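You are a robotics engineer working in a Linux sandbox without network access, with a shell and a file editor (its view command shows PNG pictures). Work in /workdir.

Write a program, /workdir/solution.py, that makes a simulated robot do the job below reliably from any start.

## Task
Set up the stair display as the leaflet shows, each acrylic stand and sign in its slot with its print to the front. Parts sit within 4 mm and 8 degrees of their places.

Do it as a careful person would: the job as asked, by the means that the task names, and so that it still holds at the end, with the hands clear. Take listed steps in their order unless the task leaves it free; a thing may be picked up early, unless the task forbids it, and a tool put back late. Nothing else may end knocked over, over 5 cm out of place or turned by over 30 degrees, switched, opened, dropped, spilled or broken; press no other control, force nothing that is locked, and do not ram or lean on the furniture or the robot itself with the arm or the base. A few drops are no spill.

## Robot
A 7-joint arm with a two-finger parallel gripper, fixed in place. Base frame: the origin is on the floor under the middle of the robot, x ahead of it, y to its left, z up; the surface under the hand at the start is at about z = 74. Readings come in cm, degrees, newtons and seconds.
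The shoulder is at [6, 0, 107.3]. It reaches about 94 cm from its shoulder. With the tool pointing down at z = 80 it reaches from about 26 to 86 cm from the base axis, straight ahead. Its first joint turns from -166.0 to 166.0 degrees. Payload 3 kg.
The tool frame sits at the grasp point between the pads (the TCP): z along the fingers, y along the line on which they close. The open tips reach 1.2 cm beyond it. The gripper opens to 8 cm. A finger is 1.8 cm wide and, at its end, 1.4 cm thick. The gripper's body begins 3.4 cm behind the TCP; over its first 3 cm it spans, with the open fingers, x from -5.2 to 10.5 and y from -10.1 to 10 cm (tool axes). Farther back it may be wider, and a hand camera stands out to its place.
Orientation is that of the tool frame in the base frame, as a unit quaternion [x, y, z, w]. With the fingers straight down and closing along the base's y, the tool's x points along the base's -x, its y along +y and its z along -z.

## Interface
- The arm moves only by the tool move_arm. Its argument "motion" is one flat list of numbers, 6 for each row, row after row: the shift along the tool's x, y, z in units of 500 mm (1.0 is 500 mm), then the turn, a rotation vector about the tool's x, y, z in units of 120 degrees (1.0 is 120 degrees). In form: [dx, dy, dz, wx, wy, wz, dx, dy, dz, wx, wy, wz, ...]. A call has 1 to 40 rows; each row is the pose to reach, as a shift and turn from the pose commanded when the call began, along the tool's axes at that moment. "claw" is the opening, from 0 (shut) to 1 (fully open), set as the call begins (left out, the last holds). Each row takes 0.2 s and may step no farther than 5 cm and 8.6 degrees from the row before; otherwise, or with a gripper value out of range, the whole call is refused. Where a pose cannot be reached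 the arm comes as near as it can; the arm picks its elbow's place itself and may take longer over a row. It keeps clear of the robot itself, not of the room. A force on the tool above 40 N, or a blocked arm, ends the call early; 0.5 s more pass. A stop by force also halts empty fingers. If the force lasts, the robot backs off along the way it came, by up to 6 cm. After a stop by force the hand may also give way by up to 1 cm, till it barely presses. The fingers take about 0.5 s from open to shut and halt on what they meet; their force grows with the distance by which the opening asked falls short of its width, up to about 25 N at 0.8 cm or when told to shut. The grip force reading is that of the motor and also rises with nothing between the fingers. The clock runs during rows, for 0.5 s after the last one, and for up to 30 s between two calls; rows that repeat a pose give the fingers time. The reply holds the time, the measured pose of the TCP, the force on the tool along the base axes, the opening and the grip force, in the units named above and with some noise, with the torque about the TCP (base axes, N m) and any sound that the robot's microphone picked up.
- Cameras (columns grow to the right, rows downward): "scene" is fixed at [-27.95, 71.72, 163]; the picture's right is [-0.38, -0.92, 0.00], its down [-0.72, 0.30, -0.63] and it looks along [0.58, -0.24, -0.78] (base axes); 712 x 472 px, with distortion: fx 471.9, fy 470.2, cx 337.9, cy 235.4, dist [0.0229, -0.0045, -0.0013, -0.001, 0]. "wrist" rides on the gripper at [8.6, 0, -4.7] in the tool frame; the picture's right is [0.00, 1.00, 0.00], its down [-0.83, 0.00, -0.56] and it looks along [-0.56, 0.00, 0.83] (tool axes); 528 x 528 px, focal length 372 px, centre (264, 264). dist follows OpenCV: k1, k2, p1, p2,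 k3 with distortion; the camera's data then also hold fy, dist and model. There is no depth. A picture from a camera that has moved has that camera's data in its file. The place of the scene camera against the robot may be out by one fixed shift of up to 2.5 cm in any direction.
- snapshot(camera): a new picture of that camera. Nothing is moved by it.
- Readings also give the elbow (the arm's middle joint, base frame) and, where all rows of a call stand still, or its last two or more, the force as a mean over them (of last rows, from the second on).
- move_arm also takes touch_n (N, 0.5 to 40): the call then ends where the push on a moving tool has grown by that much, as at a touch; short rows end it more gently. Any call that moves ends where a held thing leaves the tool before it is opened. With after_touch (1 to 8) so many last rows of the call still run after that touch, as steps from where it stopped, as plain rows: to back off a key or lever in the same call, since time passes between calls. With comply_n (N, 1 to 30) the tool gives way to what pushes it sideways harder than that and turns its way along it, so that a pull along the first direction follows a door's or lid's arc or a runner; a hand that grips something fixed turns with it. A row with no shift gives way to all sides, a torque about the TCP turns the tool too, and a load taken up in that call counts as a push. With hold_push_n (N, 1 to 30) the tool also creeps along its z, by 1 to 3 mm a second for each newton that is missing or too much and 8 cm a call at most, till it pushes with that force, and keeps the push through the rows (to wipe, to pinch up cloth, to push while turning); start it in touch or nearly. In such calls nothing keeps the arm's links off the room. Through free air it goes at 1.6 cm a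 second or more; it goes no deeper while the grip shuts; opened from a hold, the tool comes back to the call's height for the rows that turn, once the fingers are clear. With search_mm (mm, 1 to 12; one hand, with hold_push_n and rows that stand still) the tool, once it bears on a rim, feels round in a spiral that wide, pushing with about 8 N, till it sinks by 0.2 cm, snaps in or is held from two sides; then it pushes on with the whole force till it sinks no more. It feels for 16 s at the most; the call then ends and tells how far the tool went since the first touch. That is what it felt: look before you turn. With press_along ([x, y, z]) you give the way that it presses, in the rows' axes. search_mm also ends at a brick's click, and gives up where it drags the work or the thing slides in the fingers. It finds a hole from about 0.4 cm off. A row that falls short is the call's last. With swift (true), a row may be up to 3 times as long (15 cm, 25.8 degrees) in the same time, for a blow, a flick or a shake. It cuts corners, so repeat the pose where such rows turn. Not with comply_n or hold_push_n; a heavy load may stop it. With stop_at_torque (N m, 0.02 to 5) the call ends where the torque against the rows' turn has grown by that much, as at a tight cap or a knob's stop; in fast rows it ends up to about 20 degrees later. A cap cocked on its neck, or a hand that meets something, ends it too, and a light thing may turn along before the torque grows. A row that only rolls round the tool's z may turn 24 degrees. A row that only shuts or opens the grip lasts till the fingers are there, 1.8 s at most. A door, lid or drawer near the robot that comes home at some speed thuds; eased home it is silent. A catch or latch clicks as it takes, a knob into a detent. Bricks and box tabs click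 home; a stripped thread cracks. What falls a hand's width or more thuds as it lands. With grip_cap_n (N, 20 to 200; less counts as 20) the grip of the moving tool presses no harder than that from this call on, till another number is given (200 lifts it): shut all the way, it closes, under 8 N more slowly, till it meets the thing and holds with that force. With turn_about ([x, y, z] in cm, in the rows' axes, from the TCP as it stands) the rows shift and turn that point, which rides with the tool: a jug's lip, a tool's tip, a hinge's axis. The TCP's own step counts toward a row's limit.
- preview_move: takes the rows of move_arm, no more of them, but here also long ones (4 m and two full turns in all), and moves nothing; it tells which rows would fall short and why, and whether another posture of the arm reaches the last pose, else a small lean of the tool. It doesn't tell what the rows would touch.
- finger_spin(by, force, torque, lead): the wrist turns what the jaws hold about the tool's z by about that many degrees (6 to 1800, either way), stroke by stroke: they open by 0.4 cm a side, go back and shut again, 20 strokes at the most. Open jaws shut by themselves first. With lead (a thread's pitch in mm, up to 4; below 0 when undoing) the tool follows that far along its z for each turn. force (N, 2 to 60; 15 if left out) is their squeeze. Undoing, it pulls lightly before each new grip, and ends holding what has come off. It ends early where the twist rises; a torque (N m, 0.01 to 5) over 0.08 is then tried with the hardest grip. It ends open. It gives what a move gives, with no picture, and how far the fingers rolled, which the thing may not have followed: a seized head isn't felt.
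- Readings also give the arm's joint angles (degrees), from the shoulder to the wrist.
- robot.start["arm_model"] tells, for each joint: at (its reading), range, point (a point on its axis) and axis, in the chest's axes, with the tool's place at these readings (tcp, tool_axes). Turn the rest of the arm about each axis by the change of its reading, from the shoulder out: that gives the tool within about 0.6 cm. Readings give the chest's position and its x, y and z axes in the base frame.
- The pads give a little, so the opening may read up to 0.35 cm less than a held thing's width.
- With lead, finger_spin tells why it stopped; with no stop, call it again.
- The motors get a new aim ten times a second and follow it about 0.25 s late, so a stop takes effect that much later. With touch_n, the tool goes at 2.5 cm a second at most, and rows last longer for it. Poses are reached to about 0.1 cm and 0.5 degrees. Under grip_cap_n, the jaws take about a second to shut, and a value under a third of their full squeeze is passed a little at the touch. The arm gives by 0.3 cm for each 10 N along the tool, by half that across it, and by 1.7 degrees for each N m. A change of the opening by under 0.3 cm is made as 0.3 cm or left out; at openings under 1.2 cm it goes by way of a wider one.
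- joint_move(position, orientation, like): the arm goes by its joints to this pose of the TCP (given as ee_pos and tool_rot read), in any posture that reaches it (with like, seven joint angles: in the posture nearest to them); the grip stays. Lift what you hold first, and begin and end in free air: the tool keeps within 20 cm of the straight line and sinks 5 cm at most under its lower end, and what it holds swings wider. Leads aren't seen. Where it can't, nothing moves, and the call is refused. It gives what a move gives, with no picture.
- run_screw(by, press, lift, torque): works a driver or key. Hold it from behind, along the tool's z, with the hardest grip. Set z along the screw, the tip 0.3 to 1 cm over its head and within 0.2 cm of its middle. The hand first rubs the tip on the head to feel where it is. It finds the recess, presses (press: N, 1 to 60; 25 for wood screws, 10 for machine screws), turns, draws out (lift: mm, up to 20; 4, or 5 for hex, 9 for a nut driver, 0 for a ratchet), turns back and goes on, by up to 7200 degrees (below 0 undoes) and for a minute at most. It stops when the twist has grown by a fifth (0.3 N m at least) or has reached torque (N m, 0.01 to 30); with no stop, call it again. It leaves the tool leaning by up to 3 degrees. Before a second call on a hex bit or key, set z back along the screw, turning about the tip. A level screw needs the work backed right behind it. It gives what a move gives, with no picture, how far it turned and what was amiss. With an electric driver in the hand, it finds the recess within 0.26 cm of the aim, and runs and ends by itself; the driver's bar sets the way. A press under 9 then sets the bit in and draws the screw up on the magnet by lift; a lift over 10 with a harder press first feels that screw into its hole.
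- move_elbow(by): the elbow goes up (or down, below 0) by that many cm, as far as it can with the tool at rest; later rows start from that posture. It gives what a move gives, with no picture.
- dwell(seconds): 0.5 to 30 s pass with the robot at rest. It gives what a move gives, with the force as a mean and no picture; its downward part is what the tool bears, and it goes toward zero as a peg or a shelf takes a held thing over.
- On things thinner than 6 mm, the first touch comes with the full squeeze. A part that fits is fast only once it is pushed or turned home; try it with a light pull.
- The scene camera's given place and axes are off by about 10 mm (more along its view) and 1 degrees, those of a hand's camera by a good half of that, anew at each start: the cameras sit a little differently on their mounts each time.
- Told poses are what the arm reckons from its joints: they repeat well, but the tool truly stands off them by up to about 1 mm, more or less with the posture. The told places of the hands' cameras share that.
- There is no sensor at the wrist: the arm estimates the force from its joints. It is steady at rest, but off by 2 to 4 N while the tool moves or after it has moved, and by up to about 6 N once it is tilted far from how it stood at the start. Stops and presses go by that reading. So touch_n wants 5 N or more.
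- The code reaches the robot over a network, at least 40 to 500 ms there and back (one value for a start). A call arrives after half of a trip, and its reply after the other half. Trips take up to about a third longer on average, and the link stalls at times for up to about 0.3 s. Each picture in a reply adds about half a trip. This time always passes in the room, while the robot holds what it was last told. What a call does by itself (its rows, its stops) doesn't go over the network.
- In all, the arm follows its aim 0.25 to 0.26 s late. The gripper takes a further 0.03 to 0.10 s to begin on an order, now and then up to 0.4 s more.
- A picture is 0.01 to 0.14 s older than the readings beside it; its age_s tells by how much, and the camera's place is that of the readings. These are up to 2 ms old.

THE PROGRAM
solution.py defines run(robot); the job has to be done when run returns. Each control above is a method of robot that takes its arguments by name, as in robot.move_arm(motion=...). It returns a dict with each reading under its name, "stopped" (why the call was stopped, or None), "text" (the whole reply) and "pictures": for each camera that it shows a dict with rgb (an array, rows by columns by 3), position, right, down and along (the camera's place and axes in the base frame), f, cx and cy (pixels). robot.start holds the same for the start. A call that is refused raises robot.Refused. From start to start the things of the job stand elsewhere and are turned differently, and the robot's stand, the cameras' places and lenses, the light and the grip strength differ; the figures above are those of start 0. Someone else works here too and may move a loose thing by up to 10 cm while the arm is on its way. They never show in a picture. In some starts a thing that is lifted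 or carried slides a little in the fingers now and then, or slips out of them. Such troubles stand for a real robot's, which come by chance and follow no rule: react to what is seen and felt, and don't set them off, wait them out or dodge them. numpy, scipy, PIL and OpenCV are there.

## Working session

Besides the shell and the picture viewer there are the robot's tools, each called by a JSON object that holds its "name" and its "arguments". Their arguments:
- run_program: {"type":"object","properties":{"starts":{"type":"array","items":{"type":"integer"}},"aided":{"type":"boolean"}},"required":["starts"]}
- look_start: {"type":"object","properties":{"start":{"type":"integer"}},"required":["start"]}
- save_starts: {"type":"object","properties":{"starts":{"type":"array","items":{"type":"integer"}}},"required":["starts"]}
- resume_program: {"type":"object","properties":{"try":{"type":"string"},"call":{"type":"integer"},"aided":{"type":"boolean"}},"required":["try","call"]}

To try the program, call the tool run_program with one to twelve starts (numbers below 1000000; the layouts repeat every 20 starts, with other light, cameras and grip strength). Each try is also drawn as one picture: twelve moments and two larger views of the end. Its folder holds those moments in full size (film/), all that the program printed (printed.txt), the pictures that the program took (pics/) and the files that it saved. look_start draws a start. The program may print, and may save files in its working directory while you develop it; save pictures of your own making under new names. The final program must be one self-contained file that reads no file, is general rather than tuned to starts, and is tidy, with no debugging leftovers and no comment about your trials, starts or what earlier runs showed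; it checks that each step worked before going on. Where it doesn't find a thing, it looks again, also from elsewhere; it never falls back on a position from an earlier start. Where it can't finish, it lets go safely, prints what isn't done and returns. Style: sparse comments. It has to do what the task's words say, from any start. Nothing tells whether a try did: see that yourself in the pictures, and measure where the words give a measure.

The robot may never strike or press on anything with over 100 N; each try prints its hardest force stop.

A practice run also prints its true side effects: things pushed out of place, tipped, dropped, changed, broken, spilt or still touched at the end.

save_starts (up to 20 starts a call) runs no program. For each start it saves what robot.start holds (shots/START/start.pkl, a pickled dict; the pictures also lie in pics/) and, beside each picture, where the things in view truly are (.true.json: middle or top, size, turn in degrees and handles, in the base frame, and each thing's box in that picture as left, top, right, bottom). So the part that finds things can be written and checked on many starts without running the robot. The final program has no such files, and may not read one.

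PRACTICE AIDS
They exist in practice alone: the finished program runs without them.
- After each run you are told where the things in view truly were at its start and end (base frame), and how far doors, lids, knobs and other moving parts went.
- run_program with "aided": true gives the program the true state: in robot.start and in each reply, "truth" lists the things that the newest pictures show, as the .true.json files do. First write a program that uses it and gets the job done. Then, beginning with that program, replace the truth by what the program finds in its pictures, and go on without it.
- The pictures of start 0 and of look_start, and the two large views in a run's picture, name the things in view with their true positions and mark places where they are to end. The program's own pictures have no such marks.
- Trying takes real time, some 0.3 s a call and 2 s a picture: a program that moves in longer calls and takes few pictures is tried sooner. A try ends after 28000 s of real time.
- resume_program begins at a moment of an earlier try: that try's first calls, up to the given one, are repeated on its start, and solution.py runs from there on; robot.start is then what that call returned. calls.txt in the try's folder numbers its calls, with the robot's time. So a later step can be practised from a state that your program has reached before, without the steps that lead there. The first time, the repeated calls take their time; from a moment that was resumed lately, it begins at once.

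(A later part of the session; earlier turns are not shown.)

```bash
cd /workdir && cat dev/src/80_job.py
```

```text
# ---------------------------------------------------------------- the job

# In the leaflet's order: what goes in, and the slots that it may go in.
GOALS = ([("side panel", [("groove", -1), ("groove", 1)])] * 2
         + [("shelf", [("step", k)]) for k in range(3)]
         + [(ROWS[k][j], [("shelf", k, j)]) for k, order in ((2, (0, 1, 2)), (1, (0, 1, 2)), (0, (0, 2, 1))) for j in order]
         + [("name plate", ["front"])])
# Offsets along and across a slot with which a part is offered to it, one after the other.
NUDGES = (0, 0), (0, 0), (.14, 0), (-.14, 0), (0, .12), (0, -.12), (.35, 0), (-.35, 0), (0, .27), (0, -.27)


def doubted(doubts, part, grip):
    """Adds to the cost of a grip that has failed, and of those like it; after a few failures they are barred."""
    alike = np.array([max(apart(g.tool, grip.tool) * np.array([1, .1])) < 1.2 for g in GRIPS[part.shape]])
    return doubts + np.where(alike, np.where(doubts > 4, np.inf, 1.5), 0)


class Job:
    def __init__(self, robot):
        self.world = World()
        self.hand = Hand(robot, self.world)
        self.arm = self.hand.arm
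        self.finder = Finder(self.hand, self.world)
        self.tries, self.delays = [0] * len(GOALS), [0] * len(GOALS)

    def unfinished(self):
        left = []
        for i, (name, slots) in enumerate(GOALS):
            done = sum(bool(p and p.seat.proper) for p in map(self.world.holder, slots))
            if done <= GOALS[:i].count(GOALS[i]):
                left.append(i)
        return left

    def work(self):
        self.finder.survey()
        for _ in range(3):
            while self.advance():
                pass
            if self.inspect():
                break

    def advance(self):
        """Tries the next step that is open; one that is stuck waits for the others. False if there is none."""
        left = self.unfinished()
        free = [i for i in left if self.tries[i] < 20 and self.delays[i] < 5
                and not any(GOALS[k][0] in ("side panel", "shelf") and GOALS[k] != GOALS[i] for k in left if k < i)]
        if not free:
            return False
        i = min(free, key=lambda i: self.delays[i] + 2.5 * (GOALS[i][0] == "name plate"))
        self.tries[i] += 1
        try:
            self.hand.straighten()
            self.install(*GOALS[i], self.delays[i])
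        except Trouble as trouble:
            print(f"{GOALS[i][0]}: {trouble}")
            self.delays[i] += isinstance(trouble, Stuck)
            self.recover(trouble)
        return True

    def recover(self, trouble):
        """Frees the hand, finds what has fallen and makes sure that the display has not suffered."""
        hand = self.hand
        for attempt in range(5):
            try:
                if isinstance(trouble, Dropped):
                    part, centre = hand.held, hand.held.middle
                    hand.held = part.T = None
                    hand.line(shift(0, 0, 8) @ self.arm.aim)
                    self.finder.search(part, centre)
                elif hand.held:
                    hand.straighten()
                    self.set_down(not attempt and not isinstance(trouble, Askew))
                if not isinstance(trouble, Stuck):
                    self.inspect()
                return
            except Trouble as further:
                print(further)
                trouble = further
        if hand.held:
            raise trouble

    def install(self, name, slots, delays):
        world = self.world
        parts = [p for p in world.parts if p.name == name and not (p.seat and p.seat.proper)]
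        for part in parts:
            if part.T is None and all(p.T is None for p in parts):
                self.finder.search(part, (world.base.middle, part.last, world.tray.middle)[delays % 3])
            elif delays and part.T is not None and not part.seat:
                self.finder.search(part, part.middle)
        parts = [p for p in parts if p.T is not None and not (p.seat and p.seat.proper)]
        fallen = [p for p in parts if p.fallen and not p.seat]

        def goals(part):
            return [s for s in world.open_seats(part) if s.proper and s.slot in slots]

        if not parts or any(self.carry(some, goals, world.steps, world.detours, world.rescues)
                            for some in (fallen, [p for p in parts if p not in fallen])):
            return
        if not (delays and any(map(self.drag, fallen)) or delays > 1 and any(map(self.uncover, fallen))):
            raise Stuck("no way to grip it")

    def carry(self, parts, goals, *ways):
        """Takes the best step that one of the ways offers; False if there is none."""
        step = next((s for s in self.world.options(parts, goals, ways) if self.within_reach(s)), None)
        if step:
            self.pick(step)
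            self.place(step.seat, step.release)
        return step is not None

    def uncover(self, part):
        """Takes out again what keeps the hand from a fallen part, and gets that part into the open."""
        world = self.world
        blockers = world.blockers(part)
        if not blockers or not all(self.carry([p], world.spare_seats, world.steps) for p in blockers):
            return False
        self.finder.search(part, part.middle)
        return self.carry([part], world.spare_seats, world.steps, world.rescues)

    def within_reach(self, step):
        grip = GRIPS[step.part.shape][step.grip]
        pick, put = step.part.T @ step.take @ grip.tool, step.seat.T @ step.release @ grip.tool
        path = [*self.hand.route(self.arm.aim, pick, 8, self.arm.joints[6]), *[pick] * 4, *self.hand.route(pick, put, 8), put]
        return self.arm.can_follow(path)

    def opening(self, part, T, width, run_up):
        """The widest useful opening that the fingers have room for on their way to or from a tool pose."""
        gaps = np.clip(width + np.array([1.6, 1.2, .9, .7, .55]), 1.3, 8)
        points = self.world.points(part)
        points = points[(np.linalg.norm(points - T[:3, 3], axis=1) < 12) & (points[:, 2] > part.corners[:, 2].min() + .3)]
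        path = [T @ shift(0, 0, -d) if run_up else shift(0, 0, d) @ T for d in (0, .6, 1.2, 1.8)]
        points = np.vstack([apply(inv(P), points) for P in path])
        points[:, 1] = abs(points[:, 1])
        room = np.array([FINGER.distance(points - gap / 2 * Y).min(initial=1) for gap in gaps])
        return gaps[np.argmax(room >= min(.45, room.max() - .03))]

    def pick(self, step):
        hand, arm, part = self.hand, self.arm, step.part
        grip, planned = GRIPS[part.shape][step.grip], part.T
        reach, back = step.take @ grip.tool, shift(0, 0, -step.run_up)
        gap = self.opening(part, part.T @ reach, grip.width, step.run_up)
        for _ in range(3):
            T = hand.above(part.T @ reach @ back, gap)
            top = max(b.corners[:, 2].max() for b in self.world.group(part.root))
            hand.travel(shift(0, 0, max(0, top + 3.5 - T[2, 3])) @ T, gap)
            view = hand.snap()
            steady = self.finder.locate(part, view)
            if apart(planned, part.T)[0] > 1 or apart(planned, part.T)[1] > 4:
                raise Trouble("it has been moved")
            if steady:
                break
        if part.host and not self.finder.refit(part, [view], (.04, .04, .04, .5, .5, .3), least=.25):
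            self.finder.search(part, part.middle)
            raise Trouble("it was not in its slot")
        T = part.T @ reach
        thin = grip.flat and part.shape is not SHELF
        if self.descend(shift(0, 0, .4 * thin) @ T, step.run_up) and thin and not hand.line(shift(0, 0, -.15) @ T, .1, touch_n=5):
            hand.line(shift(0, 0, .04) @ arm.aim)
        reached = arm.tool[2, 3] - T[2, 3] < .3 and apart(arm.tool, T)[0] < .5
        if not reached or not -.4 < arm.grip(0) - grip.width < .3:
            part.misses = doubted(part.misses, part, grip)
            arm.grip(gap)
            self.rise(step.run_up)
            raise Trouble("the grip missed" if reached else "something is in the fingers' way")
        error = inv(T) @ arm.tool
        hand.held, hand.grip = part, grip
        part.misses, part.last = 0.0, None
        hand.hold = grip.tool @ pose(error[:3, 3] * (1, 0, 1), rot(rotvec(error) * Y))
        loose, part.seat, part.host = not part.seat, None, None
        if step.run_up:
            hand.line(shift(0, 0, .3) @ arm.aim, .3)
            hand.line(arm.aim @ back, .6)
        hand.line(shift(0, 0, 1.5) @ arm.aim, .6)
        if loose:
            self.finder.see_held(hand.snap())

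    def descend(self, T, run_up=0):
        """Comes to a pose from straight above, and over the run-up along the fingers. False at a touch."""
        start = shift(0, 0, .3) @ T @ shift(0, 0, -run_up) if run_up else T
        self.hand.line(shift(0, 0, self.arm.aim[2, 3] - start[2, 3]) @ start)
        return self.hand.line(start, .5, touch_n=8) and (not run_up or self.hand.line(T, .4, touch_n=8))

    def rise(self, run_up=0):
        hand, arm = self.hand, self.arm
        if run_up:
            hand.line(shift(0, 0, .3) @ arm.aim @ shift(0, 0, -run_up), 1, touch_n=10)
        hand.line(shift(0, 0, 1) @ hand.above(arm.aim, arm.gap), 1.5)

    def drag(self, part):
        """Draws a part that cannot be gripped to a more open place; False if there is no way to."""
        hand, arm = self.hand, self.arm
        for T, run_up, move in itertools.islice(self.world.drags(part), 8):
            above = hand.above(T @ shift(0, 0, -run_up), 0)
            if arm.can_follow([*hand.route(arm.aim, above, 8, arm.joints[6]), *[T] * 4, pose(move) @ T]):
                hand.travel(above, 0)
                if self.descend(shift(0, 0, .5) @ T, run_up) and not hand.line(shift(0, 0, -.6) @ T, .1, touch_n=5):
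                    push = dict(hold_push_n=7, press_along=(-arm.aim[2, :3]).tolist())
                    arm.run([arm.aim] * 4 + paced([arm.aim, pose(move) @ arm.aim], .3, .3), **push)
                centre = part.middle + arm.tool[:3, 3] - T[:3, 3]
                self.rise(run_up)
                self.finder.search(part, centre)
                return True
        return False

    def place(self, seat, release):
        part = self.hand.held
        if seat.host:
            self.put(seat, release)
            self.check(part)
        else:
            self.lay(seat.T)

    def lay(self, T):
        """Lays the held part on the table and finds how it has come to rest."""
        hand, arm, part = self.hand, self.arm, self.hand.held
        hand.travel(hand.above(T @ hand.hold, arm.gap))
        self.finder.see_held(hand.snap())
        lowest = min(part.corners[:, 2].min(), apply(arm.tool, hand_points(arm.gap))[:, 2].min())
        down = shift(0, 0, TABLE - lowest) @ arm.aim
        if hand.line(shift(0, 0, .6) @ down, .5, touch_n=8):
            hand.line(shift(0, 0, -.4) @ down, .12, touch_n=5)
        self.let_go(3 * (not hand.grip.flat))
        was_flat, part.T = abs(part.T[2, 2]) > .9, lying(part, TABLE)
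        if was_flat and self.finder.refit(part, [hand.snap()], (.5, .5, .05, .05, .05, 5), least=.65):
            self.finder.settle(part)
        else:
            self.finder.search(part, part.middle)

    def put(self, seat, release):
        hand, arm, part = self.hand, self.arm, self.hand.held
        entry = seat.depth - release[1, 3]
        nudges = list(NUDGES)

        def tool(height):
            return shift(0, 0, height) @ seat.T @ release @ hand.hold

        def steady():
            view = hand.snap()
            if not self.finder.see_held(view, len(nudges) < len(NUDGES)):
                raise Askew("it has shifted in the fingers")
            return self.finder.locate(seat.host, view)

        for _ in range(4):
            hand.travel(hand.above(tool(entry), arm.gap))
            if not steady():
                continue
            while nudges:
                height = arm.aim[2, 3] - tool(0)[2, 3]
                hand.line(tool(height))
                if len(nudges) < len(NUDGES) or not entry + .6 < height < entry + 2:
                    if not hand.line(tool(entry + 1), .5, touch_n=8):
                        raise Trouble("something is in the way")
                    if not steady():
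                        break
                off = pose(rot(np.radians(heading(seat.T)) * Z) @ (*nudges.pop(0), 0))
                hand.line(off @ tool(entry + .45), .5)
                slack = .22 if part.shape is PANEL and len(nudges) > 5 else min(entry - .36, .55)
                if self.insert(off @ tool(0), .12 * (entry == seat.depth)) < slack:
                    self.let_go()
                    part.sit(seat)
                    return
                hand.line(shift(0, 0, .5) @ arm.aim, .5)
            else:
                part.jams = doubted(part.jams, part, hand.grip)
                raise Trouble("it does not go in")
        raise Trouble("its place is not clear to see")

    def insert(self, goal, beyond):
        """Lowers the part by touch; gives how far it stays above the goal."""
        arm, left = self.arm, np.inf
        for force in (7, 10, 13, 13):
            through = self.hand.line(shift(0, 0, goal[2, 3] - beyond - arm.aim[2, 3]) @ arm.aim, .16, touch_n=force)
            left, before = arm.tool[2, 3] - goal[2, 3], left
            if through or left < .15 or left > before - .05:
                break
        return left

    def let_go(self, run_up=0):
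        hand, part = self.hand, self.hand.held
        gap = self.opening(part, self.arm.tool, hand.grip.width, run_up)
        hand.held = None
        self.arm.grip(gap)
        self.rise(run_up)

    def set_down(self, slots_too):
        """Puts what the hand holds in the handiest safe place."""
        world, part, grip = self.world, self.hand.held, self.hand.grip
        wanted, points = np.array([g is grip and not g.rough for g in GRIPS[part.shape]]), world.points(part)
        seats = world.spare_seats(part) if slots_too else world.table_seats(part)
        costs = [world.costs(part, s.T, points, wanted).min() + apart(s.T, part.T)[1] / 90 for s in seats]
        seat = seats[np.argmin(costs)] if np.isfinite(min(costs, default=np.inf)) else world.resting(part, grip)
        if not seat:
            raise Trouble(f"no place for the {part.name}")
        self.place(seat, world.releases(part, seat)[0][1])

    def fault(self, part, views):
        """How a seated part is off: None if it sits well, 'high' if it has to go farther in, 'hidden' or 'lost'."""
        seat = part.seat
        there = part.at(seat.T)
        others = self.world.known(*self.world.group(part))
        frame = upright_frame(there)
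        sigma = np.array([.05, .05, .06, .7, .7, .4])
        best = least_move([there], views, others, frame, (sigma, sigma * (2, 2, 7, 4, 3, 4)))
        if best.count < 15:
            return "hidden"
        move, most = best.move, best.quality + .04
        half = {PANEL: 7.8, SHELF: 10.8, PLATE: 5}.get(part.shape)
        for end in (-half, half) if half else ():
            # One end may rest on the rim.
            foot = frame @ shift(end, 0, there.corners[:, 2].min() - frame[2, 3])
            tipped = foot @ turn(Y, np.degrees(seat.depth / (2 * end))) @ inv(foot)
            found = fit([part.at(tipped @ there.T)], views, others, frame, sigma * (2, 1, 2, 2, 1, 2))
            if found.quality > most:
                move, most = found.move @ tipped, found.quality
        rise = (apply(move, there.corners) - there.corners)[:, 2]
        if most < .42 or rise.min() < -.5:
            return "lost"
        if rise.max() < .25:
            return None
        part.T = move @ there.T
        return "high"

    def check(self, part):
        """Makes sure that a part sits in its seat, pressing it home if need be."""
        hand, finder = self.hand, self.finder
        views = [hand.snap()]
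        for attempt in range(4):
            if attempt or part.shape in (PANEL, SHELF):
                views = [hand.look(part.middle, 17 + part.shape.radius, 55, self.front_of(part))] + views[:attempt == 1]
            finder.refit(part.root, views)
            fault = self.fault(part, views)
            if fault is None or attempt and fault == "hidden":
                part.sit(part.seat)
                self.check_print(part, views)
                return
            if fault == "high" and attempt in (1, 2):
                self.press(part)
            elif attempt:
                break
        finder.search(part, part.middle)
        if not part.seat:
            raise Trouble("it did not stay in its slot")

    def check_print(self, part, views):
        others = self.world.known(part)
        if print_side(part, views, others) < 1.2 * part.fallen:
            views = self.finder.see_faces(part, [], others)
            votes = print_side(part, views, others)
            part.fallen = votes < 1.2
            if votes < -1:
                part.T = max(lookalikes(part), key=lambda b: print_side(b, views, others)).T
                part.seat = part.host = None
                self.finder.settle(part)
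                raise Trouble("it is the wrong way round")

    def front_of(self, part):
        """The bearing from which to look at a seated part's face."""
        bearing = heading(part.T) + 90
        if part.shape is PANEL:
            return bearing + 180 * (abs(wrap(bearing - bearing_of(part.middle))) > 90)
        return heading(part.root.T) + 90

    def press(self, part):
        hand, seated = self.hand, part.at(part.seat.T)
        top = part.shape.high[1]
        spots = {SHELF: [(-8.7, 0, 0), (8.7, 0, 0)], PANEL: [(-.2, 7.6, 0), (5, top, 0)]}.get(part.shape, [(0, top, 0)])
        for spot in np.array(spots, float):
            point = apply(part.T, spot)
            point[2] = apply(seated.T, spot)[2]
            tools = np.array([pose(point) @ turn(Z, heading(seated.T) + a) @ turn(Y, t) @ DOWN @ shift(0, 0, -1.2)
                              for a in range(0, 360, 90) for t in (0, 15, -15)])
            room = clearance(tools, [0] * len(tools), self.world.points(part))
            cost = strain(tools) + np.where(room > .1, 3 * (1 - room), np.inf) + 9 * (1 + tools[:, 2, 2])
            if np.isfinite(cost.min()):
                T = tools[cost.argmin()]
                above = shift(0, 0, 1) @ hand.above(T, 0)
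                hand.travel(above, 0)
                hand.line(shift(0, 0, -.1) @ T, .25, touch_n=10)
                hand.line(above)

    def inspect(self):
        """Looks the whole display over; True if all that was put in is still in place."""
        world, base = self.world, self.world.base
        for _ in range(2):
            views = [self.hand.look(apply(base.T, 6 * Z), 34, 52, heading(base.T) + 90)]
            if self.finder.locate(base, views[0]):
                break
        views.append(self.hand.look(apply(base.T, 6 * Z), 34, 65, unlike=views))
        self.finder.refit(base, views)
        before = self.unfinished()
        for part in world.parts:
            if part.seat and part.seat.proper:
                try:
                    if self.fault(part, views):
                        self.check(part)
                    else:
                        self.check_print(part, views)
                except Trouble as trouble:
                    print(f"{part.name}: {trouble}")
        return self.unfinished() == before

    def withdraw(self):
        hand, arm = self.hand, self.arm
        if hand.held:
            hand.line(shift(0, 0, TABLE - hand.held.corners[:, 2].min()) @ arm.aim, .5, touch_n=6)
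            self.let_go()
        hand.line(shift(0, 0, max(0, 104 - arm.aim[2, 3])) @ arm.aim)


def run(robot):
    job = Job(robot)
    for stage in (job.work, job.withdraw):
        try:
            stage()
        except Exception as error:
            print("Stopped:", repr(error))
    left = [GOALS[i][0] for i in job.unfinished()]
    print("Not in place: " + ", ".join(left) if left else "The display is set up.")
```

```bash
cd /workdir && cat dev/src/10_core.py dev/src/15_parts.py dev/src/60_hand.py; cat dev/t57.py
```

```text
"""Sets up the stair display as its leaflet shows. Lengths are in cm, poses are 4x4 matrices."""
import copy
import itertools
from collections import namedtuple

import cv2
import numpy as np
from scipy.ndimage import gaussian_filter1d, maximum_filter, maximum_filter1d
from scipy.optimize import least_squares, linear_sum_assignment
from scipy.spatial import ConvexHull, cKDTree
from scipy.spatial.transform import Rotation

TABLE = 74.0
X, Y, Z = np.eye(3)


# ---------------------------------------------------------------- geometry

def rot(v):
    return cv2.Rodrigues(np.asarray(v, float))[0]


def rotvec(R):
    return Rotation.from_matrix(R[:3, :3]).as_rotvec()


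def pose(p=(0, 0, 0), R=np.eye(3)):
    T = np.eye(4)
    T[:3, :3], T[:3, 3] = R, p
    return T


def shift(x, y, z):
    return pose((x, y, z))


def turn(axis, degrees):
    return pose(R=rot(np.radians(degrees) * np.asarray(axis)))


def inv(T):
    return pose(-T[:3, 3] @ T[:3, :3], T[:3, :3].T)


def apply(T, points):
    return points @ T[:3, :3].T + T[:3, 3]


def unit(v):
    return v / np.maximum(np.linalg.norm(v, axis=-1, keepdims=True), 1e-9)


def apart(A, B):
    """Distance and angle (degrees) between two poses."""
    return np.linalg.norm(A[:3, 3] - B[:3, 3]), np.degrees(np.linalg.norm(rotvec(inv(A) @ B)))


def blend(A, B, t):
    return pose(A[:3, 3] + t * (B[:3, 3] - A[:3, 3]), A[:3, :3] @ rot(t * rotvec(inv(A) @ B)))


def wrap(degrees):
    return (degrees + 180) % 360 - 180


def heading(T):
    return np.degrees(np.arctan2(T[1, 0], T[0, 0]))


def level(T, z):
    return shift(T[0, 3], T[1, 3], z) @ turn(Z, heading(T))


def rectangle(w, h, x=0.0, y=0.0):
    return np.array([(-w, -h), (w, -h), (w, h), (-w, h)]) / 2 + (x, y)


def prism(polygon, half):
    return np.array([(x, y, z) for z in (-half, half) for x, y in polygon])


def box_corners(box):
    return np.array(list(itertools.product(*np.reshape(box, (3, 2)))), float)


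def planes_of(corners):
    return np.unique(ConvexHull(corners).equations.round(5), axis=0)


def ray_entry(planes, origin, rays):
    """Where origin + t * ray enters a convex solid; inf for a miss."""
    rate = rays @ planes[:, :3].T
    t = -(planes[:, :3] @ origin + planes[:, 3]) / np.where(abs(rate) < 1e-9, 1e-9, rate)
    enter = np.where(rate <= -1e-9, t, 0).max(1)
    leave = np.where(rate > -1e-9, t, np.inf).min(1)
    return np.where(enter < leave, enter, np.inf)


class Shape:
    """A union of convex pieces, with points on its edges and faces. Slots open in its top."""

    def __init__(self, pieces, slots=(), step=.3):
        self.pieces = [planes_of(p) for p in pieces]
        self.corners = np.vstack(pieces)
        self.low, self.high = self.corners.min(0), self.corners.max(0)
        self.middle = (self.low + self.high) / 2
        self.radius = np.linalg.norm(self.high - self.low) / 2
        edges, points, faces = [], [self.corners], []
        for k, corners in enumerate(pieces):
            hull = ConvexHull(corners)
            for i, near in enumerate(hull.neighbors):
                a, b, c = corners[hull.simplices[i]]
                points.append(self.spread(a, b, c, 1.6 * step))
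                faces.append((a, b, c, hull.equations[i, :3]))
                for j in near[near > i]:
                    n, m = hull.equations[[i, j], :3]
                    if n @ m < .9999:
                        ends = corners[np.intersect1d(hull.simplices[i], hull.simplices[j])]
                        edges += [e for e in self.edge(*ends, n, m, step) if self.distance(e[0][None], k)[0] > .02]
        self.edges = np.array(edges)
        self.points = np.vstack(points + [self.edges[:, 0]])
        self.points = self.points[np.unique((self.points / (.7 * step)).round(), axis=0, return_index=True)[1]]
        self.skin = self.scatter(np.array(faces), 160)
        rims = [np.c_[s, np.full(4, self.high[2])] for s in slots]
        self.rims = np.reshape([e for r in rims for a, b in zip(r, np.roll(r, -1, 0))
                                for e in self.edge(a, b, Z, np.cross(Z, unit(b - a)), .7 * step, .1)], (-1, 4, 3))

    @staticmethod
    def edge(a, b, n, m, step, margin=0.0):
        way = unit(b - a)
        a, b = a + margin * way, b - margin * way
        count = max(3, round(np.linalg.norm(b - a) / step))
        return [(a + (b - a) * (i + .5) / count, way, n, m) for i in range(count)]

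    @staticmethod
    def spread(a, b, c, step):
        n = int(max(np.linalg.norm(b - a), np.linalg.norm(c - a)) / step) + 1
        u, v = np.mgrid[:n + 1, :n + 1].reshape(2, -1, 1) / n
        return (a + u * (b - a) + v * (c - a))[(u + v <= 1)[:, 0]]

    def scatter(self, faces, count):
        """Points spread evenly over the outer faces, with their normals."""
        area = np.cumsum(np.linalg.norm(np.cross(faces[:, 1] - faces[:, 0], faces[:, 2] - faces[:, 0]), axis=1))
        i = np.arange(count) + .5
        a, b, c, n = faces[np.searchsorted(area, area[-1] * i / count)].transpose(1, 0, 2)
        u, v = np.sqrt(i * .7549 % 1)[:, None], (i * .5698 % 1)[:, None]
        points = a + u * (b - a) + u * v * (c - b)
        return np.stack([points, n], 1)[self.distance(points + .02 * n) > 0]

    def distance(self, points, skip=None):
        found = [(points @ p[:, :3].T + p[:, 3]).max(1) for k, p in enumerate(self.pieces) if k != skip]
        return np.min(found, axis=0) if found else np.full(len(points), np.inf)

    def entry(self, origin, rays):
        return np.min([ray_entry(p, origin, rays) for p in self.pieces], axis=0)


class Body:
    def __init__(self, name, shape, paints, T=None):
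        self.name, self.shape, self.paints, self.T = name, shape, paints, T
        self.host = self.seat = self.last = None
        self.least_fit, self.fallen = .6, False
        self.misses = self.jams = 0.0

    def sit(self, seat):
        self.seat, self.host, self.T = seat, seat.host, seat.T

    @property
    def root(self):
        return self.host.root if self.host else self

    @property
    def middle(self):
        return apply(self.T, self.shape.middle)

    @property
    def corners(self):
        return apply(self.T, self.shape.corners)

    def at(self, T):
        return Body(self.name, self.shape, self.paints, T)


# ---------------------------------------------------------------- the parts
# Flat parts have x across, y up and z out of the printed face; blocks and shelves have z up.

UPRIGHT = turn(X, 90)


def tongue(x, y0, y1, width, half, taper=.25, bevel=.15):
    """A tab from y0 to its chamfered end at y1."""
    waist = y1 + taper * np.sign(y0 - y1)
    return np.array([(x + sx * (width / 2 - cut), y, sz * (half - cut)) for sx in (-1, 1) for sz in (-1, 1)
                     for y, cut in ((y0, 0), (waist, 0), (y1, bevel))])


def block(w, d, h, slots, step=.5):
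    return Shape([box_corners((-w / 2, w / 2, -d / 2, d / 2, -h, 0))], slots, step)


def stand(right, left=None):
    outline = [(1.8, 1), *right, *[(-x, y) for x, y in (left or right)], (-1.8, 1)]
    return Shape([prism(outline, .25), tongue(0, 1, 0, 2, .25)], step=.2)


STEPS = ((-5.2, 3.0), (0.0, 6.6), (5.2, 10.2))
TRAY_SLOTS = [(x, y) for y in (-10.5, -3, 4.5) for x in (-8, 0, 8)]
BASE = block(27, 20, 2.2, [rectangle(.88, 15.7, x, 1.2) for x in (-10.8, 10.8)] + [rectangle(10.09, .55, 0, -8.5)])
TRAY = block(23, 28, 2.0, [])
RACK = block(20, 10, 2.2, [])
SHELF = block(25.6, 4.4, 1.0, [rectangle(.92, 2.11, x) for x in (-10.8, 10.8)]
              + [rectangle(2.09, .55, x) for x in (-6.4, 0, 6.4)], .4)
PANEL = Shape([tongue(0, 3, 0, 15.6, .4, .3, .2)]
              + [prism(rectangle(5.2, h - 3, x, h / 2 + 1.5), .4) for x, h in STEPS[1:]]
              + [tongue(x - .2, h, h + 1, 2, .4, .3, .2) for x, h in STEPS], step=.35)
PLATE = Shape([tongue(0, 4, 0, 10, .25)], step=.25)
STANDS = {
    "cloud": stand([(2.36, 3.22), (2.24, 3.84), (.97, 5.05), (.3, 5.35)]),
    "star": stand([(2.29, 4.35), (.15, 5.96)]),
    "fish": stand([(2.38, 2.65), (2.36, 4.78), (.16, 5.35)], [(2.28, 3.55), (2.12, 4.33), (1.47, 5.05), (.66, 5.35)]),
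    "cat": stand([(2.06, 3.6), (1.79, 5.84), (1.58, 6.0)]),
    "rabbit": stand([(2.07, 3.7), (1.92, 4.16), (1.14, 6.26), (.81, 6.48)]),
    "bear": stand([(2.05, 3.58), (1.98, 5.03), (1.77, 5.47), (1.26, 5.68)]),
    "frog": stand([(2.05, 3.58), (1.98, 5.0), (1.77, 5.45), (1.2, 5.7)]),
    "price": stand([(2.38, 1), (2.38, 5.38)]),
    "bird": stand([(2.06, 3.66), (1.88, 4.43), (1.25, 5.06), (.4, 5.36)]),
}
LEAFLET = Shape([prism(rectangle(42, 29.7, 0, 14.85), .1)], step=.8)

# The outer side and the end of each fingertip, as the wrist camera sees them with the hand open.
TIPS = Shape([box_corners((-.88, .88, y, y + 1.18, -.3, .99)) for y in (-5.43, 4.25)], step=.08)
TIPS.edges = np.array([e for e in TIPS.edges if e[0, 0] > .87 and (abs(e[0, 1]) > 5.42 or e[0, 2] > .98)])

# The leaflet's rows from the front to the back, each from left to right.
ROWS = (("frog", "price", "bird"), ("cat", "rabbit", "bear"), ("cloud", "star", "fish"))


# ---------------------------------------------------------------- moving about and looking

class Trouble(Exception):
    """A step did not work; what is known of the things has been brought up to date."""


class Dropped(Trouble):
    pass


class Askew(Trouble):
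    """How the held part sits in the fingers is not known."""


class Stuck(Trouble):
    """Trying again at once would not help."""


class Relief:
    """Heights of the known things, widened by a margin."""

    def __init__(self, points):
        self.height = np.full((300, 300), TABLE)
        np.maximum.at(self.height, self.cells(points), points[:, 2])
        self.height = maximum_filter(self.height, 5)

    @staticmethod
    def cells(points):
        return tuple(np.moveaxis(np.clip(points[..., :2] + 150, 0, 299).astype(int), -1, 0))

    def lift(self, tools, points):
        """How far each pose has to rise for the hand, with these points on it, to pass over everything."""
        tools = np.array(tools)
        ring = np.array([(0, 0, -7), (5, 0, -4), (-5, 0, -4), (0, 5, -4), (0, -5, -4)])
        points = np.concatenate([points @ tools[:, :3, :3].transpose(0, 2, 1) + tools[:, None, :3, 3],
                                 (forearm_balls(tools)[:, :, None] + ring).reshape(len(tools), -1, 3)], 1)
        return np.maximum((self.height[self.cells(points)] + 1.8 - points[..., 2]).max(1), 0)


class Hand:
    """The arm with its camera, moving among the known things."""

    def __init__(self, robot, world):
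        self.robot, self.world, self.arm = robot, world, Arm(robot)
        self.camera = inv(self.arm.tool) @ View(robot.start["pictures"]["wrist"]).told
        self.mount, self.balance = np.eye(4), np.ones(3)
        self.held, self.hold, self.grip = None, None, None
        self.cramped = False

    def snap(self):
        view = View(self.robot.snapshot(camera="wrist")["pictures"]["wrist"], self.mount, self.balance)
        view.tool = view.told @ inv(self.camera)
        view.hand = [Body("finger", FINGER, ("black",), view.tool @ turn(Z, a) @ shift(0, self.arm.gap / 2, 0))
                     for a in (0, 180)]
        if self.held:
            self.held.T = view.tool @ inv(self.hold)
        return view

    def bulk(self, gap):
        if not self.held:
            return hand_points(gap)
        # Pinched at one end, the plate may swing down.
        swings = self.held.shape is PLATE and self.grip.width < 1 and abs(self.hold[0, 3]) > 2
        return np.vstack([hand_points(gap)] + [apply(turn(Y, a) @ inv(self.hold), self.held.shape.points[::7])
                                               for a in range(0, 360, 30 if swings else 360)])

    def relief(self):
        return Relief(self.world.points(self.held))

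    def above(self, T, gap):
        return shift(0, 0, self.relief().lift([T], self.bulk(gap))[0]) @ T

    def route(self, A, B, gap, q7=None):
        """Straight up, over whatever is in the way, and straight down."""
        path = swing(A, B, q7)
        z = np.array([T[2, 3] for T in path])
        high = z + self.relief().lift(path, self.bulk(gap))
        high = (high - .4 * abs(np.arange(len(z)) - np.arange(len(z))[:, None])).max(1)
        high = np.minimum(np.maximum.accumulate(high), np.maximum.accumulate(high[::-1])[::-1])
        return [shift(0, 0, h - T[2, 3]) @ T for T, h in zip(path, high)]

    def run(self, poses, gap=None, **options):
        reached = self.arm.run(poses, gap, **options)
        if self.held:
            self.held.T = self.arm.tool @ inv(self.hold)
            if self.arm.gap < self.grip.width - .3 - .1 * self.grip.width or "left the tool" in (self.arm.stopped or ""):
                raise Dropped(f"the {self.held.name} slipped out of the fingers")
        return reached

    def line(self, T, step=2.0, **options):
        return self.run(paced([self.arm.aim, T], step, step), **options)

    def travel(self, T, gap=None):
        start = self.arm.aim
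        path = self.route(start, T, max(self.arm.gap, gap or 0), self.arm.joints[6])
        legs = [([start, path[0]], 2.5), (path, 3.2 if self.held else 4.5), ([path[-1], T], 1.4)]
        rows = [row for leg, step in legs if max(apart(leg[0], leg[-1])) > .05 for row in paced(leg, step, 1.6)]
        if not self.run(rows + [T], gap):
            blocked, self.cramped = self.arm.stopped, not self.arm.stopped
            self.line(shift(0, 0, 3) @ self.arm.aim)
            raise Trouble(f"the arm did not get there ({blocked})")

    def straighten(self):
        """Pitches the whole arm up and gives it its usual posture back, once it has wandered from that."""
        arm = self.arm
        if self.cramped or not self.held and (abs(arm.joints[2]) > 55 or abs(arm.joints[4]) > 100):
            self.cramped = False
            self.line(self.above(arm.aim, arm.gap))
            bearing = bearing_of(arm.aim[:3, 3])
            pivot = pose(SHOULDER) @ turn(Z, bearing)
            path = [pivot @ turn(Y, -a) @ inv(pivot) @ arm.aim for a in range(70)]
            self.run(paced(path[:2] + [T for T in path[2:] if T[2, 3] < TABLE + 46], 4, 4))
            if arm.tool[2, 3] > TABLE + 36:
                arm.reposture(pose(polar(bearing, 52) + 44 * Z) @ turn(Z, bearing) @ DOWN, (bearing, 10, 0, 100, 0, 10, 0))

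    def look(self, target, distance, elevation, bearing=None, unlike=()):
        """A view of a point, from near the bearing if one is given, and from none like those in unlike."""
        self.straighten()
        bearings, tips = np.meshgrid(np.arange(0, 360, 15) + (bearing or 0), (0, -10, -20, -30, 10))
        bearings, tips = bearings.ravel(), tips.ravel()
        cameras = [pose(target) @ turn(Z, b - 90) @ turn(X, -90 - elevation - tip) @ turn(Z, 180) @ shift(0, 0, -distance)
                   for b, tip in zip(bearings, tips)]
        tools = np.array(cameras) @ inv(self.camera @ self.mount)
        lift = self.relief().lift(tools, self.bulk(8))
        tools[:, 2, 3] += lift
        cost = strain(tools) + (lift / 3) ** 2 + (tips / 8) ** 2 + [apart(T, self.arm.aim)[1] / 200 for T in tools]
        if bearing is not None:
            cost += (wrap(bearings - bearing) / 12) ** 2
        for view in unlike:
            cost += (np.clip(85 - abs(wrap(bearings - view.bearing)), 0, None) / 25) ** 2
        for i in np.argsort(cost)[:min(4, np.isfinite(cost).sum())]:
            try:
                self.travel(tools[i], None if self.held else 8)
            except Dropped:
                raise
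            except Trouble:
                self.straighten()
                continue
            view = self.snap()
            view.bearing = bearings[i]
            return view
        raise Stuck("no place to look from")
exec(open('/workdir/dev/shot.py').read())
S=shots('045_start850'); v,w=restore(S[26])
p=[s for s in w.shelves if s.middle[2]>77][0]; G=GRIPS[SHELF]; pts=w.points(p)
tools=p.T@np.array([g.tool for g in G]); e=effort(tools)
room=clearance(tools,[max(1.3,g.width+.55) for g in G],pts,p.corners[:,2].min())
print(p.corners.round(1), np.degrees(np.arccos(p.T[2,2])))
for i in np.argsort(e)[:70]:
    g=G[i]; T=tools[i]
    per={b.name+str(k):round(clearance(T[None],[g.width+.55],apply(b.T,b.shape.points),p.corners[:,2].min())[0],2) for k,b in enumerate(w.known(p))}
    print(i,round(e[i],1),round(g.width,1),g.tool[:3,3].round(1),g.rough,round(room[i],2),room[i]>.1 and w.run_up(p,g.tool,g.width),{k:float(x) for k,x in per.items() if x<.2}, T[:3,2].round(2))
```

```bash
cd /workdir && cat dev/src/70_find.py; cat dev/t32.py dev/t51.py dev/shot.py
```

```text
# ---------------------------------------------------------------- finding things

STILL = (.07, .07, .03, .05, .05, .2)
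NUDGED = (.4, .4, .04, .05, .05, 1.2)
SHIFTED = (1.5, 1.5, .04, .05, .05, 4)


def upright_frame(body):
    """A frame at a body's middle with z up and x along the body."""
    return level(pose(body.middle, body.T[:3, :3]), body.middle[2])


def lying(part, z):
    """The pose of a part that has sunk flat onto a level surface."""
    flat = turn(Z, heading(part.T)) @ turn(X, 180 * (part.T[2, 2] < 0))
    return shift(*part.middle[:2], z + np.ptp(part.shape.corners[:, 2]) / 2) @ flat @ shift(*-part.shape.middle)


class Finder:
    def __init__(self, hand, world):
        self.hand, self.world = hand, world

    def refit(self, body, views, *sigmas, least=.45):
        """Fits a body with all that rides on it, and takes the result if it is good. False if it is not there."""
        group = self.world.group(body)
        found = least_move(group, views, self.world.known(*group), upright_frame(body), sigmas or (STILL, NUDGED))
        hidden = found.count < 15
        if found.quality >= least and not hidden:
            self.world.move(body, found.move)
        return found.quality >= least or hidden

    def detect(self, body, guesses, views, sigma=(.8, .8, .25, .3, .3, 2.5), least=.42):
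        """Puts a body, with what rides on it, at the guess that fits the pictures best."""
        was = body.T
        riders = [(b, inv(was) @ b.T) for b in self.world.group(body)] if was is not None else [(body, np.eye(4))]
        others = self.world.known(*[b for b, _ in riders])
        best, most = None, .3
        for T in guesses:
            centre = apply(T, body.shape.middle)[None]
            near = sorted(views, key=lambda v: np.linalg.norm(v.project(centre) - (264, 220)))[:2]
            found = fit([b.at(T @ local) for b, local in riders], near[:1 + (body.shape is LEAFLET)], others,
                        upright_frame(body.at(T)), sigma)
            if found.quality > most and found.first > least and found.count > 40:
                best, most = found.move @ T, found.quality
        if best is not None:
            for b, local in riders:
                b.T = best @ local
        return best is not None

    def guesses(self, body, views, centre, reach):
        low, high = centre[:2] - reach, centre[:2] + reach
        if body.shape is LEAFLET:
            chart = Chart(views, TABLE + 1, low, high)
            white, other = chart.of("white"), chart.without("white")
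            found = chart.match([(white, (41, 2, 0, 1.3)), (other, (41, 1.5, 0, -1)), (chart.of("table"), (44, 3, 0, -2)),
                                 (other, (49, 2, 0, 1), (44, 2, 0, 1))], 4, 5, 360)
            return [T @ turn(X, 60) for T in found]
        chart = Chart(views, TABLE + np.ptp(body.shape.corners[:, 2]), low, high)
        free = chart.free_of([b for b in self.world.known(body) if b.host is None])
        if body.shape is SHELF:
            return chart.blocks(SHELF, free * chart.of(*body.paints), chart.without(*body.paints), 3)
        inside = free * np.minimum(chart.of("wood") + .8 * chart.without("wood", "table"), 1)
        found = chart.blocks(body.shape, inside, chart.of("table", "pink") + .3 * chart.without("wood", "table", "pink"), 4)
        return [T @ turn(Z, a) for T in found for a in (0, 180)]

    def table_bearing(self):
        scene = View(self.hand.robot.start["pictures"]["scene"])
        points = np.array([polar(b, r) for b in range(-130, 131, 3) for r in range(45, 90, 3)])
        pixels = scene.project(points)
        colours = scene.colours(pixels[None])[0] * gain_for(table_colours([scene]), "table")
        weight = (likeness(colours, ("table", "teal")) > .5) * scene.within(pixels)
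        return bearing_of(weight @ points / weight.sum()) if weight.any() else 0.0

    def survey(self):
        hand, world = self.hand, self.world
        middle = self.table_bearing()
        hand.line(shift(0, 0, max(0, 112 - hand.arm.aim[2, 3])) @ hand.arm.aim, 4)
        views, missing = [], [world.base, world.leaflet, world.tray, *world.shelves, world.rack]
        for bearings, radius in (((-39, -13, 13, 39), 69), ((64, -64), 64), ((-52, -26, 0, 26, 52), 78), ((90, -90), 60)):
            views += [hand.look(polar(middle + b, radius), 54, 68, middle + b) for b in bearings]
            missing = self.spot(missing, views)
            if not missing:
                break
        else:
            raise Trouble("could not find the " + ", ".join(b.name for b in missing))
        near = []
        for distance, elevation in ((34, 62), (26, 78), (30, 60), (24, 70)):
            near.append(hand.look(world.base.T[:3, 3], distance, elevation, unlike=near))
        for doubt, tips_too in ((1, False), (.25, False), (.25, True)):
            hand.mount, world.base.T = calibrate(world.base, views + near, hand.mount, doubt, tips_too)
        for body in (world.leaflet, world.tray, world.rack, *world.shelves):
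            self.refit(body, views + near, (.6, .6, .3, .3, .3, 1.5), least=.3)
            if body is not world.leaflet:
                world.move(body, level(body.T, TABLE + np.ptp(body.shape.corners[:, 2])) @ inv(body.T))
        chart = Chart(views, TABLE, (-95, -95), (100, 95))
        ground = np.maximum(cv2.blur(chart.of("table"), (5, 5)), maximum_filter(1 - chart.free_of(world.known()), 9))
        inner = cv2.erode(ground, cv2.getStructuringElement(cv2.MORPH_ELLIPSE, (29, 29)))
        world.bare = chart.low + 2 * np.argwhere(inner[::4, ::4] > .4)
        self.identify()
        self.orient_panels()

    def spot(self, missing, views):
        """Looks for things in the survey's pictures; gives back those not found."""
        world = self.world

        def detect(body):
            return self.detect(body, self.guesses(body, views, polar(0, 0), 104), views)

        if world.base in missing:
            self.balance(views, table_colours(views), "table")
            if not self.detect(world.base, self.guesses(world.base, views, polar(0, 0), 104), views, (1, 1, .6, 1, 1, 2.5)):
                return missing
            top = np.mgrid[-8:8:.5, -6:6:.5, :1].reshape(3, -1).T
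            samples = [face_colours(world.base, v, [], top) for v in views]
            self.balance(views, np.vstack([colours[seen] for colours, seen in samples]), "wood")
            for doubt in (1, .4):
                self.hand.mount, world.base.T = calibrate(world.base, views, self.hand.mount, doubt)
        left = []
        for body in missing:
            if body is world.tray:
                body.T = np.eye(4)
                world.plate.sit(next(s for s in world.seats(world.plate) if s.slot == "tray"))
                for k, part in enumerate(world.stands):
                    part.sit(next(s for s in world.seats(part) if s.slot == ("tray", k)))
            if body is world.rack:
                body.T = np.eye(4)
                for side, part in zip((-1, 1), world.panels):
                    part.sit(next(s for s in world.seats(part) if s.slot == ("rack", side)))
            if body is not world.base and not detect(body):
                for b in world.group(body):
                    b.T = None
                left.append(body)
        return left

    def balance(self, views, colours, paint):
        gain = gain_for(colours, paint)
        self.hand.balance = self.hand.balance * gain
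        for v in views:
            v.rgb = v.rgb * gain

    def identify(self):
        """Tells the stands in the tray apart by their prints."""
        world = self.world
        seats = [p.seat for p in world.stands]
        points = np.mgrid[-.9:1:.2, 2.4:4.3:.2, .25:.26].reshape(3, -1).T
        score = np.zeros((9, 9))
        for distance, elevation, side in ((30, 52, 0), (28, 48, 25), (28, 48, -25)):
            view = self.hand.look(apply(world.tray.T, np.array([0, -3, 2])), distance, elevation,
                                  heading(world.tray.T) + 90 + side)
            self.refit(world.tray, [view], NUDGED, least=.3)
            for k, there in enumerate(world.stands):
                colours, seen = face_colours(there, view, [], points)
                score[:, k] += [(likeness(colours, p.paints[1:]) * seen).mean() for p in world.stands]
            parts, places = linear_sum_assignment(-score)
            if score[parts, places].min() > .2:
                break
        for part, k in zip(world.stands, places):
            part.sit(seats[k])

    def orient_panels(self):
        world = self.world
        views = [self.hand.look(apply(world.rack.T, 3 * Z), 32, 62, bearing_of(world.rack.middle))]
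        for part in world.panels:
            ways = [s for s in world.seats(part) if s.slot == part.seat.slot]
            part.sit(max(ways, key=lambda s: fit([part.at(s.T)], views, world.known(part), s.T, np.full(6, .3)).quality))
        self.refit(world.rack, views, NUDGED, least=.3)

    def locate(self, body, view):
        """Brings the pose of a body, and of what it stands in, up to date. True if it has hardly moved."""
        root, was = body.root, body.T
        seen = self.refit(root, [view], least=root.least_fit) or self.refit(root, [view], SHIFTED, least=.72)
        if not seen:
            self.relocate(root)
        steady = apart(was, body.T)[0] < .4 and apart(was, body.T)[1] < 2
        if steady and not seen:
            root.least_fit *= .8
        return steady and seen

    def see_held(self, view, bumped=False):
        """Corrects how the held part sits in the fingers; False if no way of sitting there fits the view."""
        hand = self.hand
        part, across, by_edges = hand.held, view.tool[:3, 1], hand.grip.width > 1.1
        up = unit(Z - across * across[2])
        pads = np.array([np.cross(across, up), across, up]).T
        # It may be as it was, slid down, shifted, turned between its rounded edges or, hardest to tell, pivoted.
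        cases = [(0, pads, (.05, .04, .05, .4, 1, .4), 0), (-.4, pads, (.06, .04, .17, .4, 1, .4), .04),
                 (0, pads, (.3, .05, .5, .4, .7, .4), .04 if by_edges else .08)]
        if by_edges and part.name in STANDS:
            cases.append((0, part.T[:3, :3], (.15, .2, .2, .7, .7, 5), .05))
        cases.append((0, pads, (.25, .05, .3, .6, 8, .6), .07 if bumped else .13))
        best, most = None, -1
        for slide, axes, sigma, margin in cases:
            guess = part.at(pose(slide * up) @ part.T)
            found = fit([guess], [view], self.world.known(part), pose(view.tool[:3, 3], axes), np.array(sigma))
            if best is None and found.count < 15:
                return True
            if found.quality > most + margin and found.count >= 15:
                best, most = found.move @ guess.T, found.quality
        if most > .38:
            part.T, hand.hold = best, inv(best) @ view.tool
        return most > .22

    def relocate(self, body):
        """Finds a body again that is no longer where it was."""
        views = []
        for distance in (42, 46, 36):
            views.append(self.hand.look(body.middle, distance, 75, unlike=views))
            if body in self.world.parts and body.shape is not SHELF:
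                break
            guesses = [body.T] + self.guesses(body, views, body.middle, 40)
            if distance == 36:
                guesses += [shift(x, y, 0) @ body.T for x in range(-10, 11, 4) for y in range(-10, 11, 4)]
            if self.detect(body, guesses, views, (1.2, 1.2, .1, .1, .1, 4), .55):
                return
        if body not in self.world.parts:
            raise Trouble(f"the {body.name} is not where it was")
        self.search(body, body.middle, views)

    def search(self, part, centre, views=()):
        """Finds a part that has fallen, however it lies."""
        hand, world = self.hand, self.world
        part.T = part.seat = part.host = None
        part.fallen, part.last = True, centre if part.last is None else part.last
        views, reach, size = list(views), 14 + part.shape.radius / 2, 24 + part.shape.radius
        for attempt in range(3):
            target = np.array([centre[0], centre[1], TABLE + 3])
            for distance, elevation in ((size + 8 * attempt, 72), (size + 8 * attempt, 55), (size, 55 - 8 * attempt)):
                views.append(hand.look(target, distance, elevation, unlike=views[-2:]))
            for body in world.known(world.leaflet):
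                if body.host is None:
                    self.refit(body, views[-3:])
            T = self.pose_from(part, views[-5:], target, reach + 9 * attempt)[0]
            if T is None:
                continue
            target = apply(T, part.shape.middle)
            close = []
            for elevation in (70, 50):
                close.append(hand.look(target, 15 + part.shape.radius, elevation, unlike=close))
            views += self.see_faces(part.at(T), close, world.known())
            T, quality = self.pose_from(part, views[-5:], target, 4, [T])
            if T is not None and quality > .45:
                part.T, part.least_fit = T, min(part.least_fit, .75 * quality)
                self.settle(part)
                return
        raise Stuck(f"the {part.name} is not to be seen")

    def see_faces(self, body, views, others):
        """The views, and as many more of a body's faces as it takes to tell which of them has the print."""
        views = list(views)
        for normal in sorted((body.T[:3, 2], -body.T[:3, 2]), key=lambda n: n @ (body.middle - SHOULDER)) * 2:
            if abs(print_side(body, views, others)) < 1.2 and normal[2] > -.3:
                elevation = np.clip(np.degrees(np.arcsin(np.clip(normal[2], -1, 1))), 35, 60) + 10 * (len(views) % 2)
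                bearing = np.degrees(np.arctan2(-normal[1], -normal[0]))
                views.append(self.hand.look(body.middle, 17 + body.shape.radius, elevation, bearing))
        return views

    def pose_from(self, part, views, centre, reach, guesses=()):
        others = self.world.known(part)
        evidence = [Evidence(v, part.paints, others) for v in views]
        places = seeds(evidence, centre, reach, self.world.bare)
        levels = np.array([TABLE] + [b.corners[:, 2].max() for b in others if b.shape in (BASE, TRAY, SHELF)])
        found = [T for place in places for T in silhouette_search(part.shape, evidence, place, levels)]
        found += [s.T for s in self.world.seats(part)[::2]
                  if part.shape.distance(apply(inv(s.T), np.array([centre, *places]))).min() < 2]
        best, most = None, .25
        for T in [*guesses, *found]:
            for guess in lookalikes(part.at(T)):
                result = fit([guess], views, others, upright_frame(guess), np.r_[.3, .3, .3, np.ones(3) * 20 / part.shape.radius])
                guess.T = result.move @ guess.T
                quality = result.quality * min(1, result.count / 60)
                if quality > most and print_side(guess, views, others) > -.3:
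                    best, most = guess.T, quality
        return best, most

    def settle(self, part):
        """Takes a part as seated, or as lying flat, where it is that near to it."""
        world = self.world
        if part.shape is SHELF and part.T[2, 2] < 0:
            part.T = part.T @ shift(0, 0, -1) @ turn(X, 180)
        for seat in world.seats(part):
            if np.linalg.norm(part.corners - part.at(seat.T).corners, axis=1).max() < .4:
                part.sit(seat)
                return
        if abs(part.T[2, 2]) > np.cos(np.radians(15 / part.shape.radius)):
            for host in [None] + [b for b in world.known(part) if b.shape in (BASE, TRAY, RACK, SHELF)]:
                flat = part.at(lying(part, host.corners[:, 2].max() if host else TABLE))
                borne = not host or host.shape.distance(apply(inv(host.T), part.middle[None] - .7 * Z)) < .1
                if borne and (-.3 if host else -np.inf) < part.middle[2] - flat.middle[2] < .3:
                    part.T = flat.T
# plans for parts as found in the logs: python3 dev/t32.py run:pic:name ...
exec(open('/workdir/dev/shot.py').read())
def stuck(a):
    run,i,name=a.split(':'); S=shots(run); k=[j for j,s in enumerate(S) if s['poses'][0] is not None][0]
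    V=[restore(dict(s,mount=S[-1]['mount'],balance=S[-1]['balance']))[0] for s in S[:k]]; w0=restore(S[k+6])[1]
    chart=Chart(V,TABLE,(-95,-95),(100,95))
    ground = np.maximum(cv2.blur(chart.of("table"), (5, 5)), maximum_filter(1 - chart.free_of(w0.known()), 9))
    inner = cv2.erode(ground, cv2.getStructuringElement(cv2.MORPH_ELLIPSE, (29, 29)))
    w=restore(S[min(int(i),len(S)-1)])[1]; w.bare = chart.low + 2 * np.argwhere(inner[::4, ::4] > .4)
    part=[p for p in w.parts if name in p.name and not p.seat and p.T is not None][0]
    return w,part
if sys.argv[0].endswith('t32.py'):
  print([len(g) for g in GRIPS.values()])
  for a in sys.argv[1:]:
    w,part=stuck(a); t=time.time(); print(a,part.middle.round(1),'spots',np.array(w.spots(part)).tolist())
    for st in w.rescues(part,[])[:2]:
        g=GRIPS[part.shape][st.grip]; print('  ',show(st),'back',w.run_up(part,g.tool,g.width),'lean',np.degrees(np.arccos(abs(st.seat.T[2,2]))).round(),st.seat.T[:2,3].round())
    t1=time.time()
    for T,_,m in itertools.islice(w.drags(part),1): print('   drag',T[:3,3].round(1),'tilt',np.degrees(np.arccos(-T[2,2])).round(),m.round(1))
    print('   blockers',[b.name for b in w.blockers(part)])
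    print('   time',round(t1-t,1),round(time.time()-t1,1))
exec(open('/workdir/dev/t33.py').read().split('for d in sorted')[0])
W=pickle.load(open('/tmp/worlds.pkl','rb'))
for n in sorted(W):
  if n%2==int(sys.argv[1]):
    out=[]
    for side in (-1,1):
        w=truth_world(n); w.bare=W[n][1]; a,part=w.panels
        a.sit(next(s for s in w.seats(a) if s.proper and s.slot==('groove',side))); part.seat=part.host=None
        goals=lambda p:[s for s in w.open_seats(p) if s.proper]
        for flip in (0,180):
            seats=w.table_seats(part,[turn(Z,k)@turn(Y,flip) for k in (0,45,90,135)])
            if not seats: out.append('noseat'); continue
            part.T=seats[0].T
            s=next(w.options([part],goals,(w.steps,w.detours)),None); out.append(f"{s and round(s.cost)}")
    print(n,np.round(np.linalg.norm(np.array(w.spots(part))-SHOULDER[:2],axis=1)),*out,flush=True)
# python3 dev/shot.py run out idx,idx [scale] [cols] [crop x0,y0,x1,y1]
exec(open('/workdir/dev/tv.py').read())
def restore(s):
    pic=dict(s['pic'],rgb=cv2.imdecode(s['pic']['rgb'],1)); v=View(pic,s['mount'],s['balance']); v.tool=s['tool']; v.bearing=0
    v.hand=[Body("finger", FINGER, ("black",), v.tool @ turn(Z, a) @ shift(0, s['gap'] / 2, 0)) for a in (0, 180)]
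    w=World()
    for b,T in zip(w.bodies,s['poses']): b.T=T
    for p,st in zip(w.parts,s['seats']):
        if st:
            slot=st[0]; k=slot if slot is None or isinstance(slot,str) else slot[0]
            host={'groove':w.base,'step':w.base,'front':w.base,'tray':w.tray,'rack':w.rack,None:None}.get(k) if k!='shelf' else w.holder(('step',slot[1]))
            p.seat=Seat(slot,st[1],host,st[2],1.0); p.host=host
    return v,w
def shots(run): return pickle.load(open(glob.glob(f'/workdir/runs/{run}*/shots.pkl')[0],'rb'))
if sys.argv[0].endswith('shot.py'):
    S=shots(sys.argv[1]); idx=[int(i) for i in sys.argv[3].split(',')]
    sc=float(sys.argv[4]) if len(sys.argv)>4 else 1; cols=int(sys.argv[5]) if len(sys.argv)>5 else 2
    ims=[]
    for i in idx:
        v,w=restore(S[i-1]); im=overlay(v,w.known() if not sys.argv[2].startswith('raw') else [],scale=sc)
        if len(sys.argv)>6:
            x0,y0,x1,y1=[int(float(a)*sc) for a in sys.argv[6].split(',')]; im=im[y0:y1,x0:x1]
        ims.append(im)
    mont(ims,'/workdir/v/'+sys.argv[2]+'.png',cols,1,idx)
```

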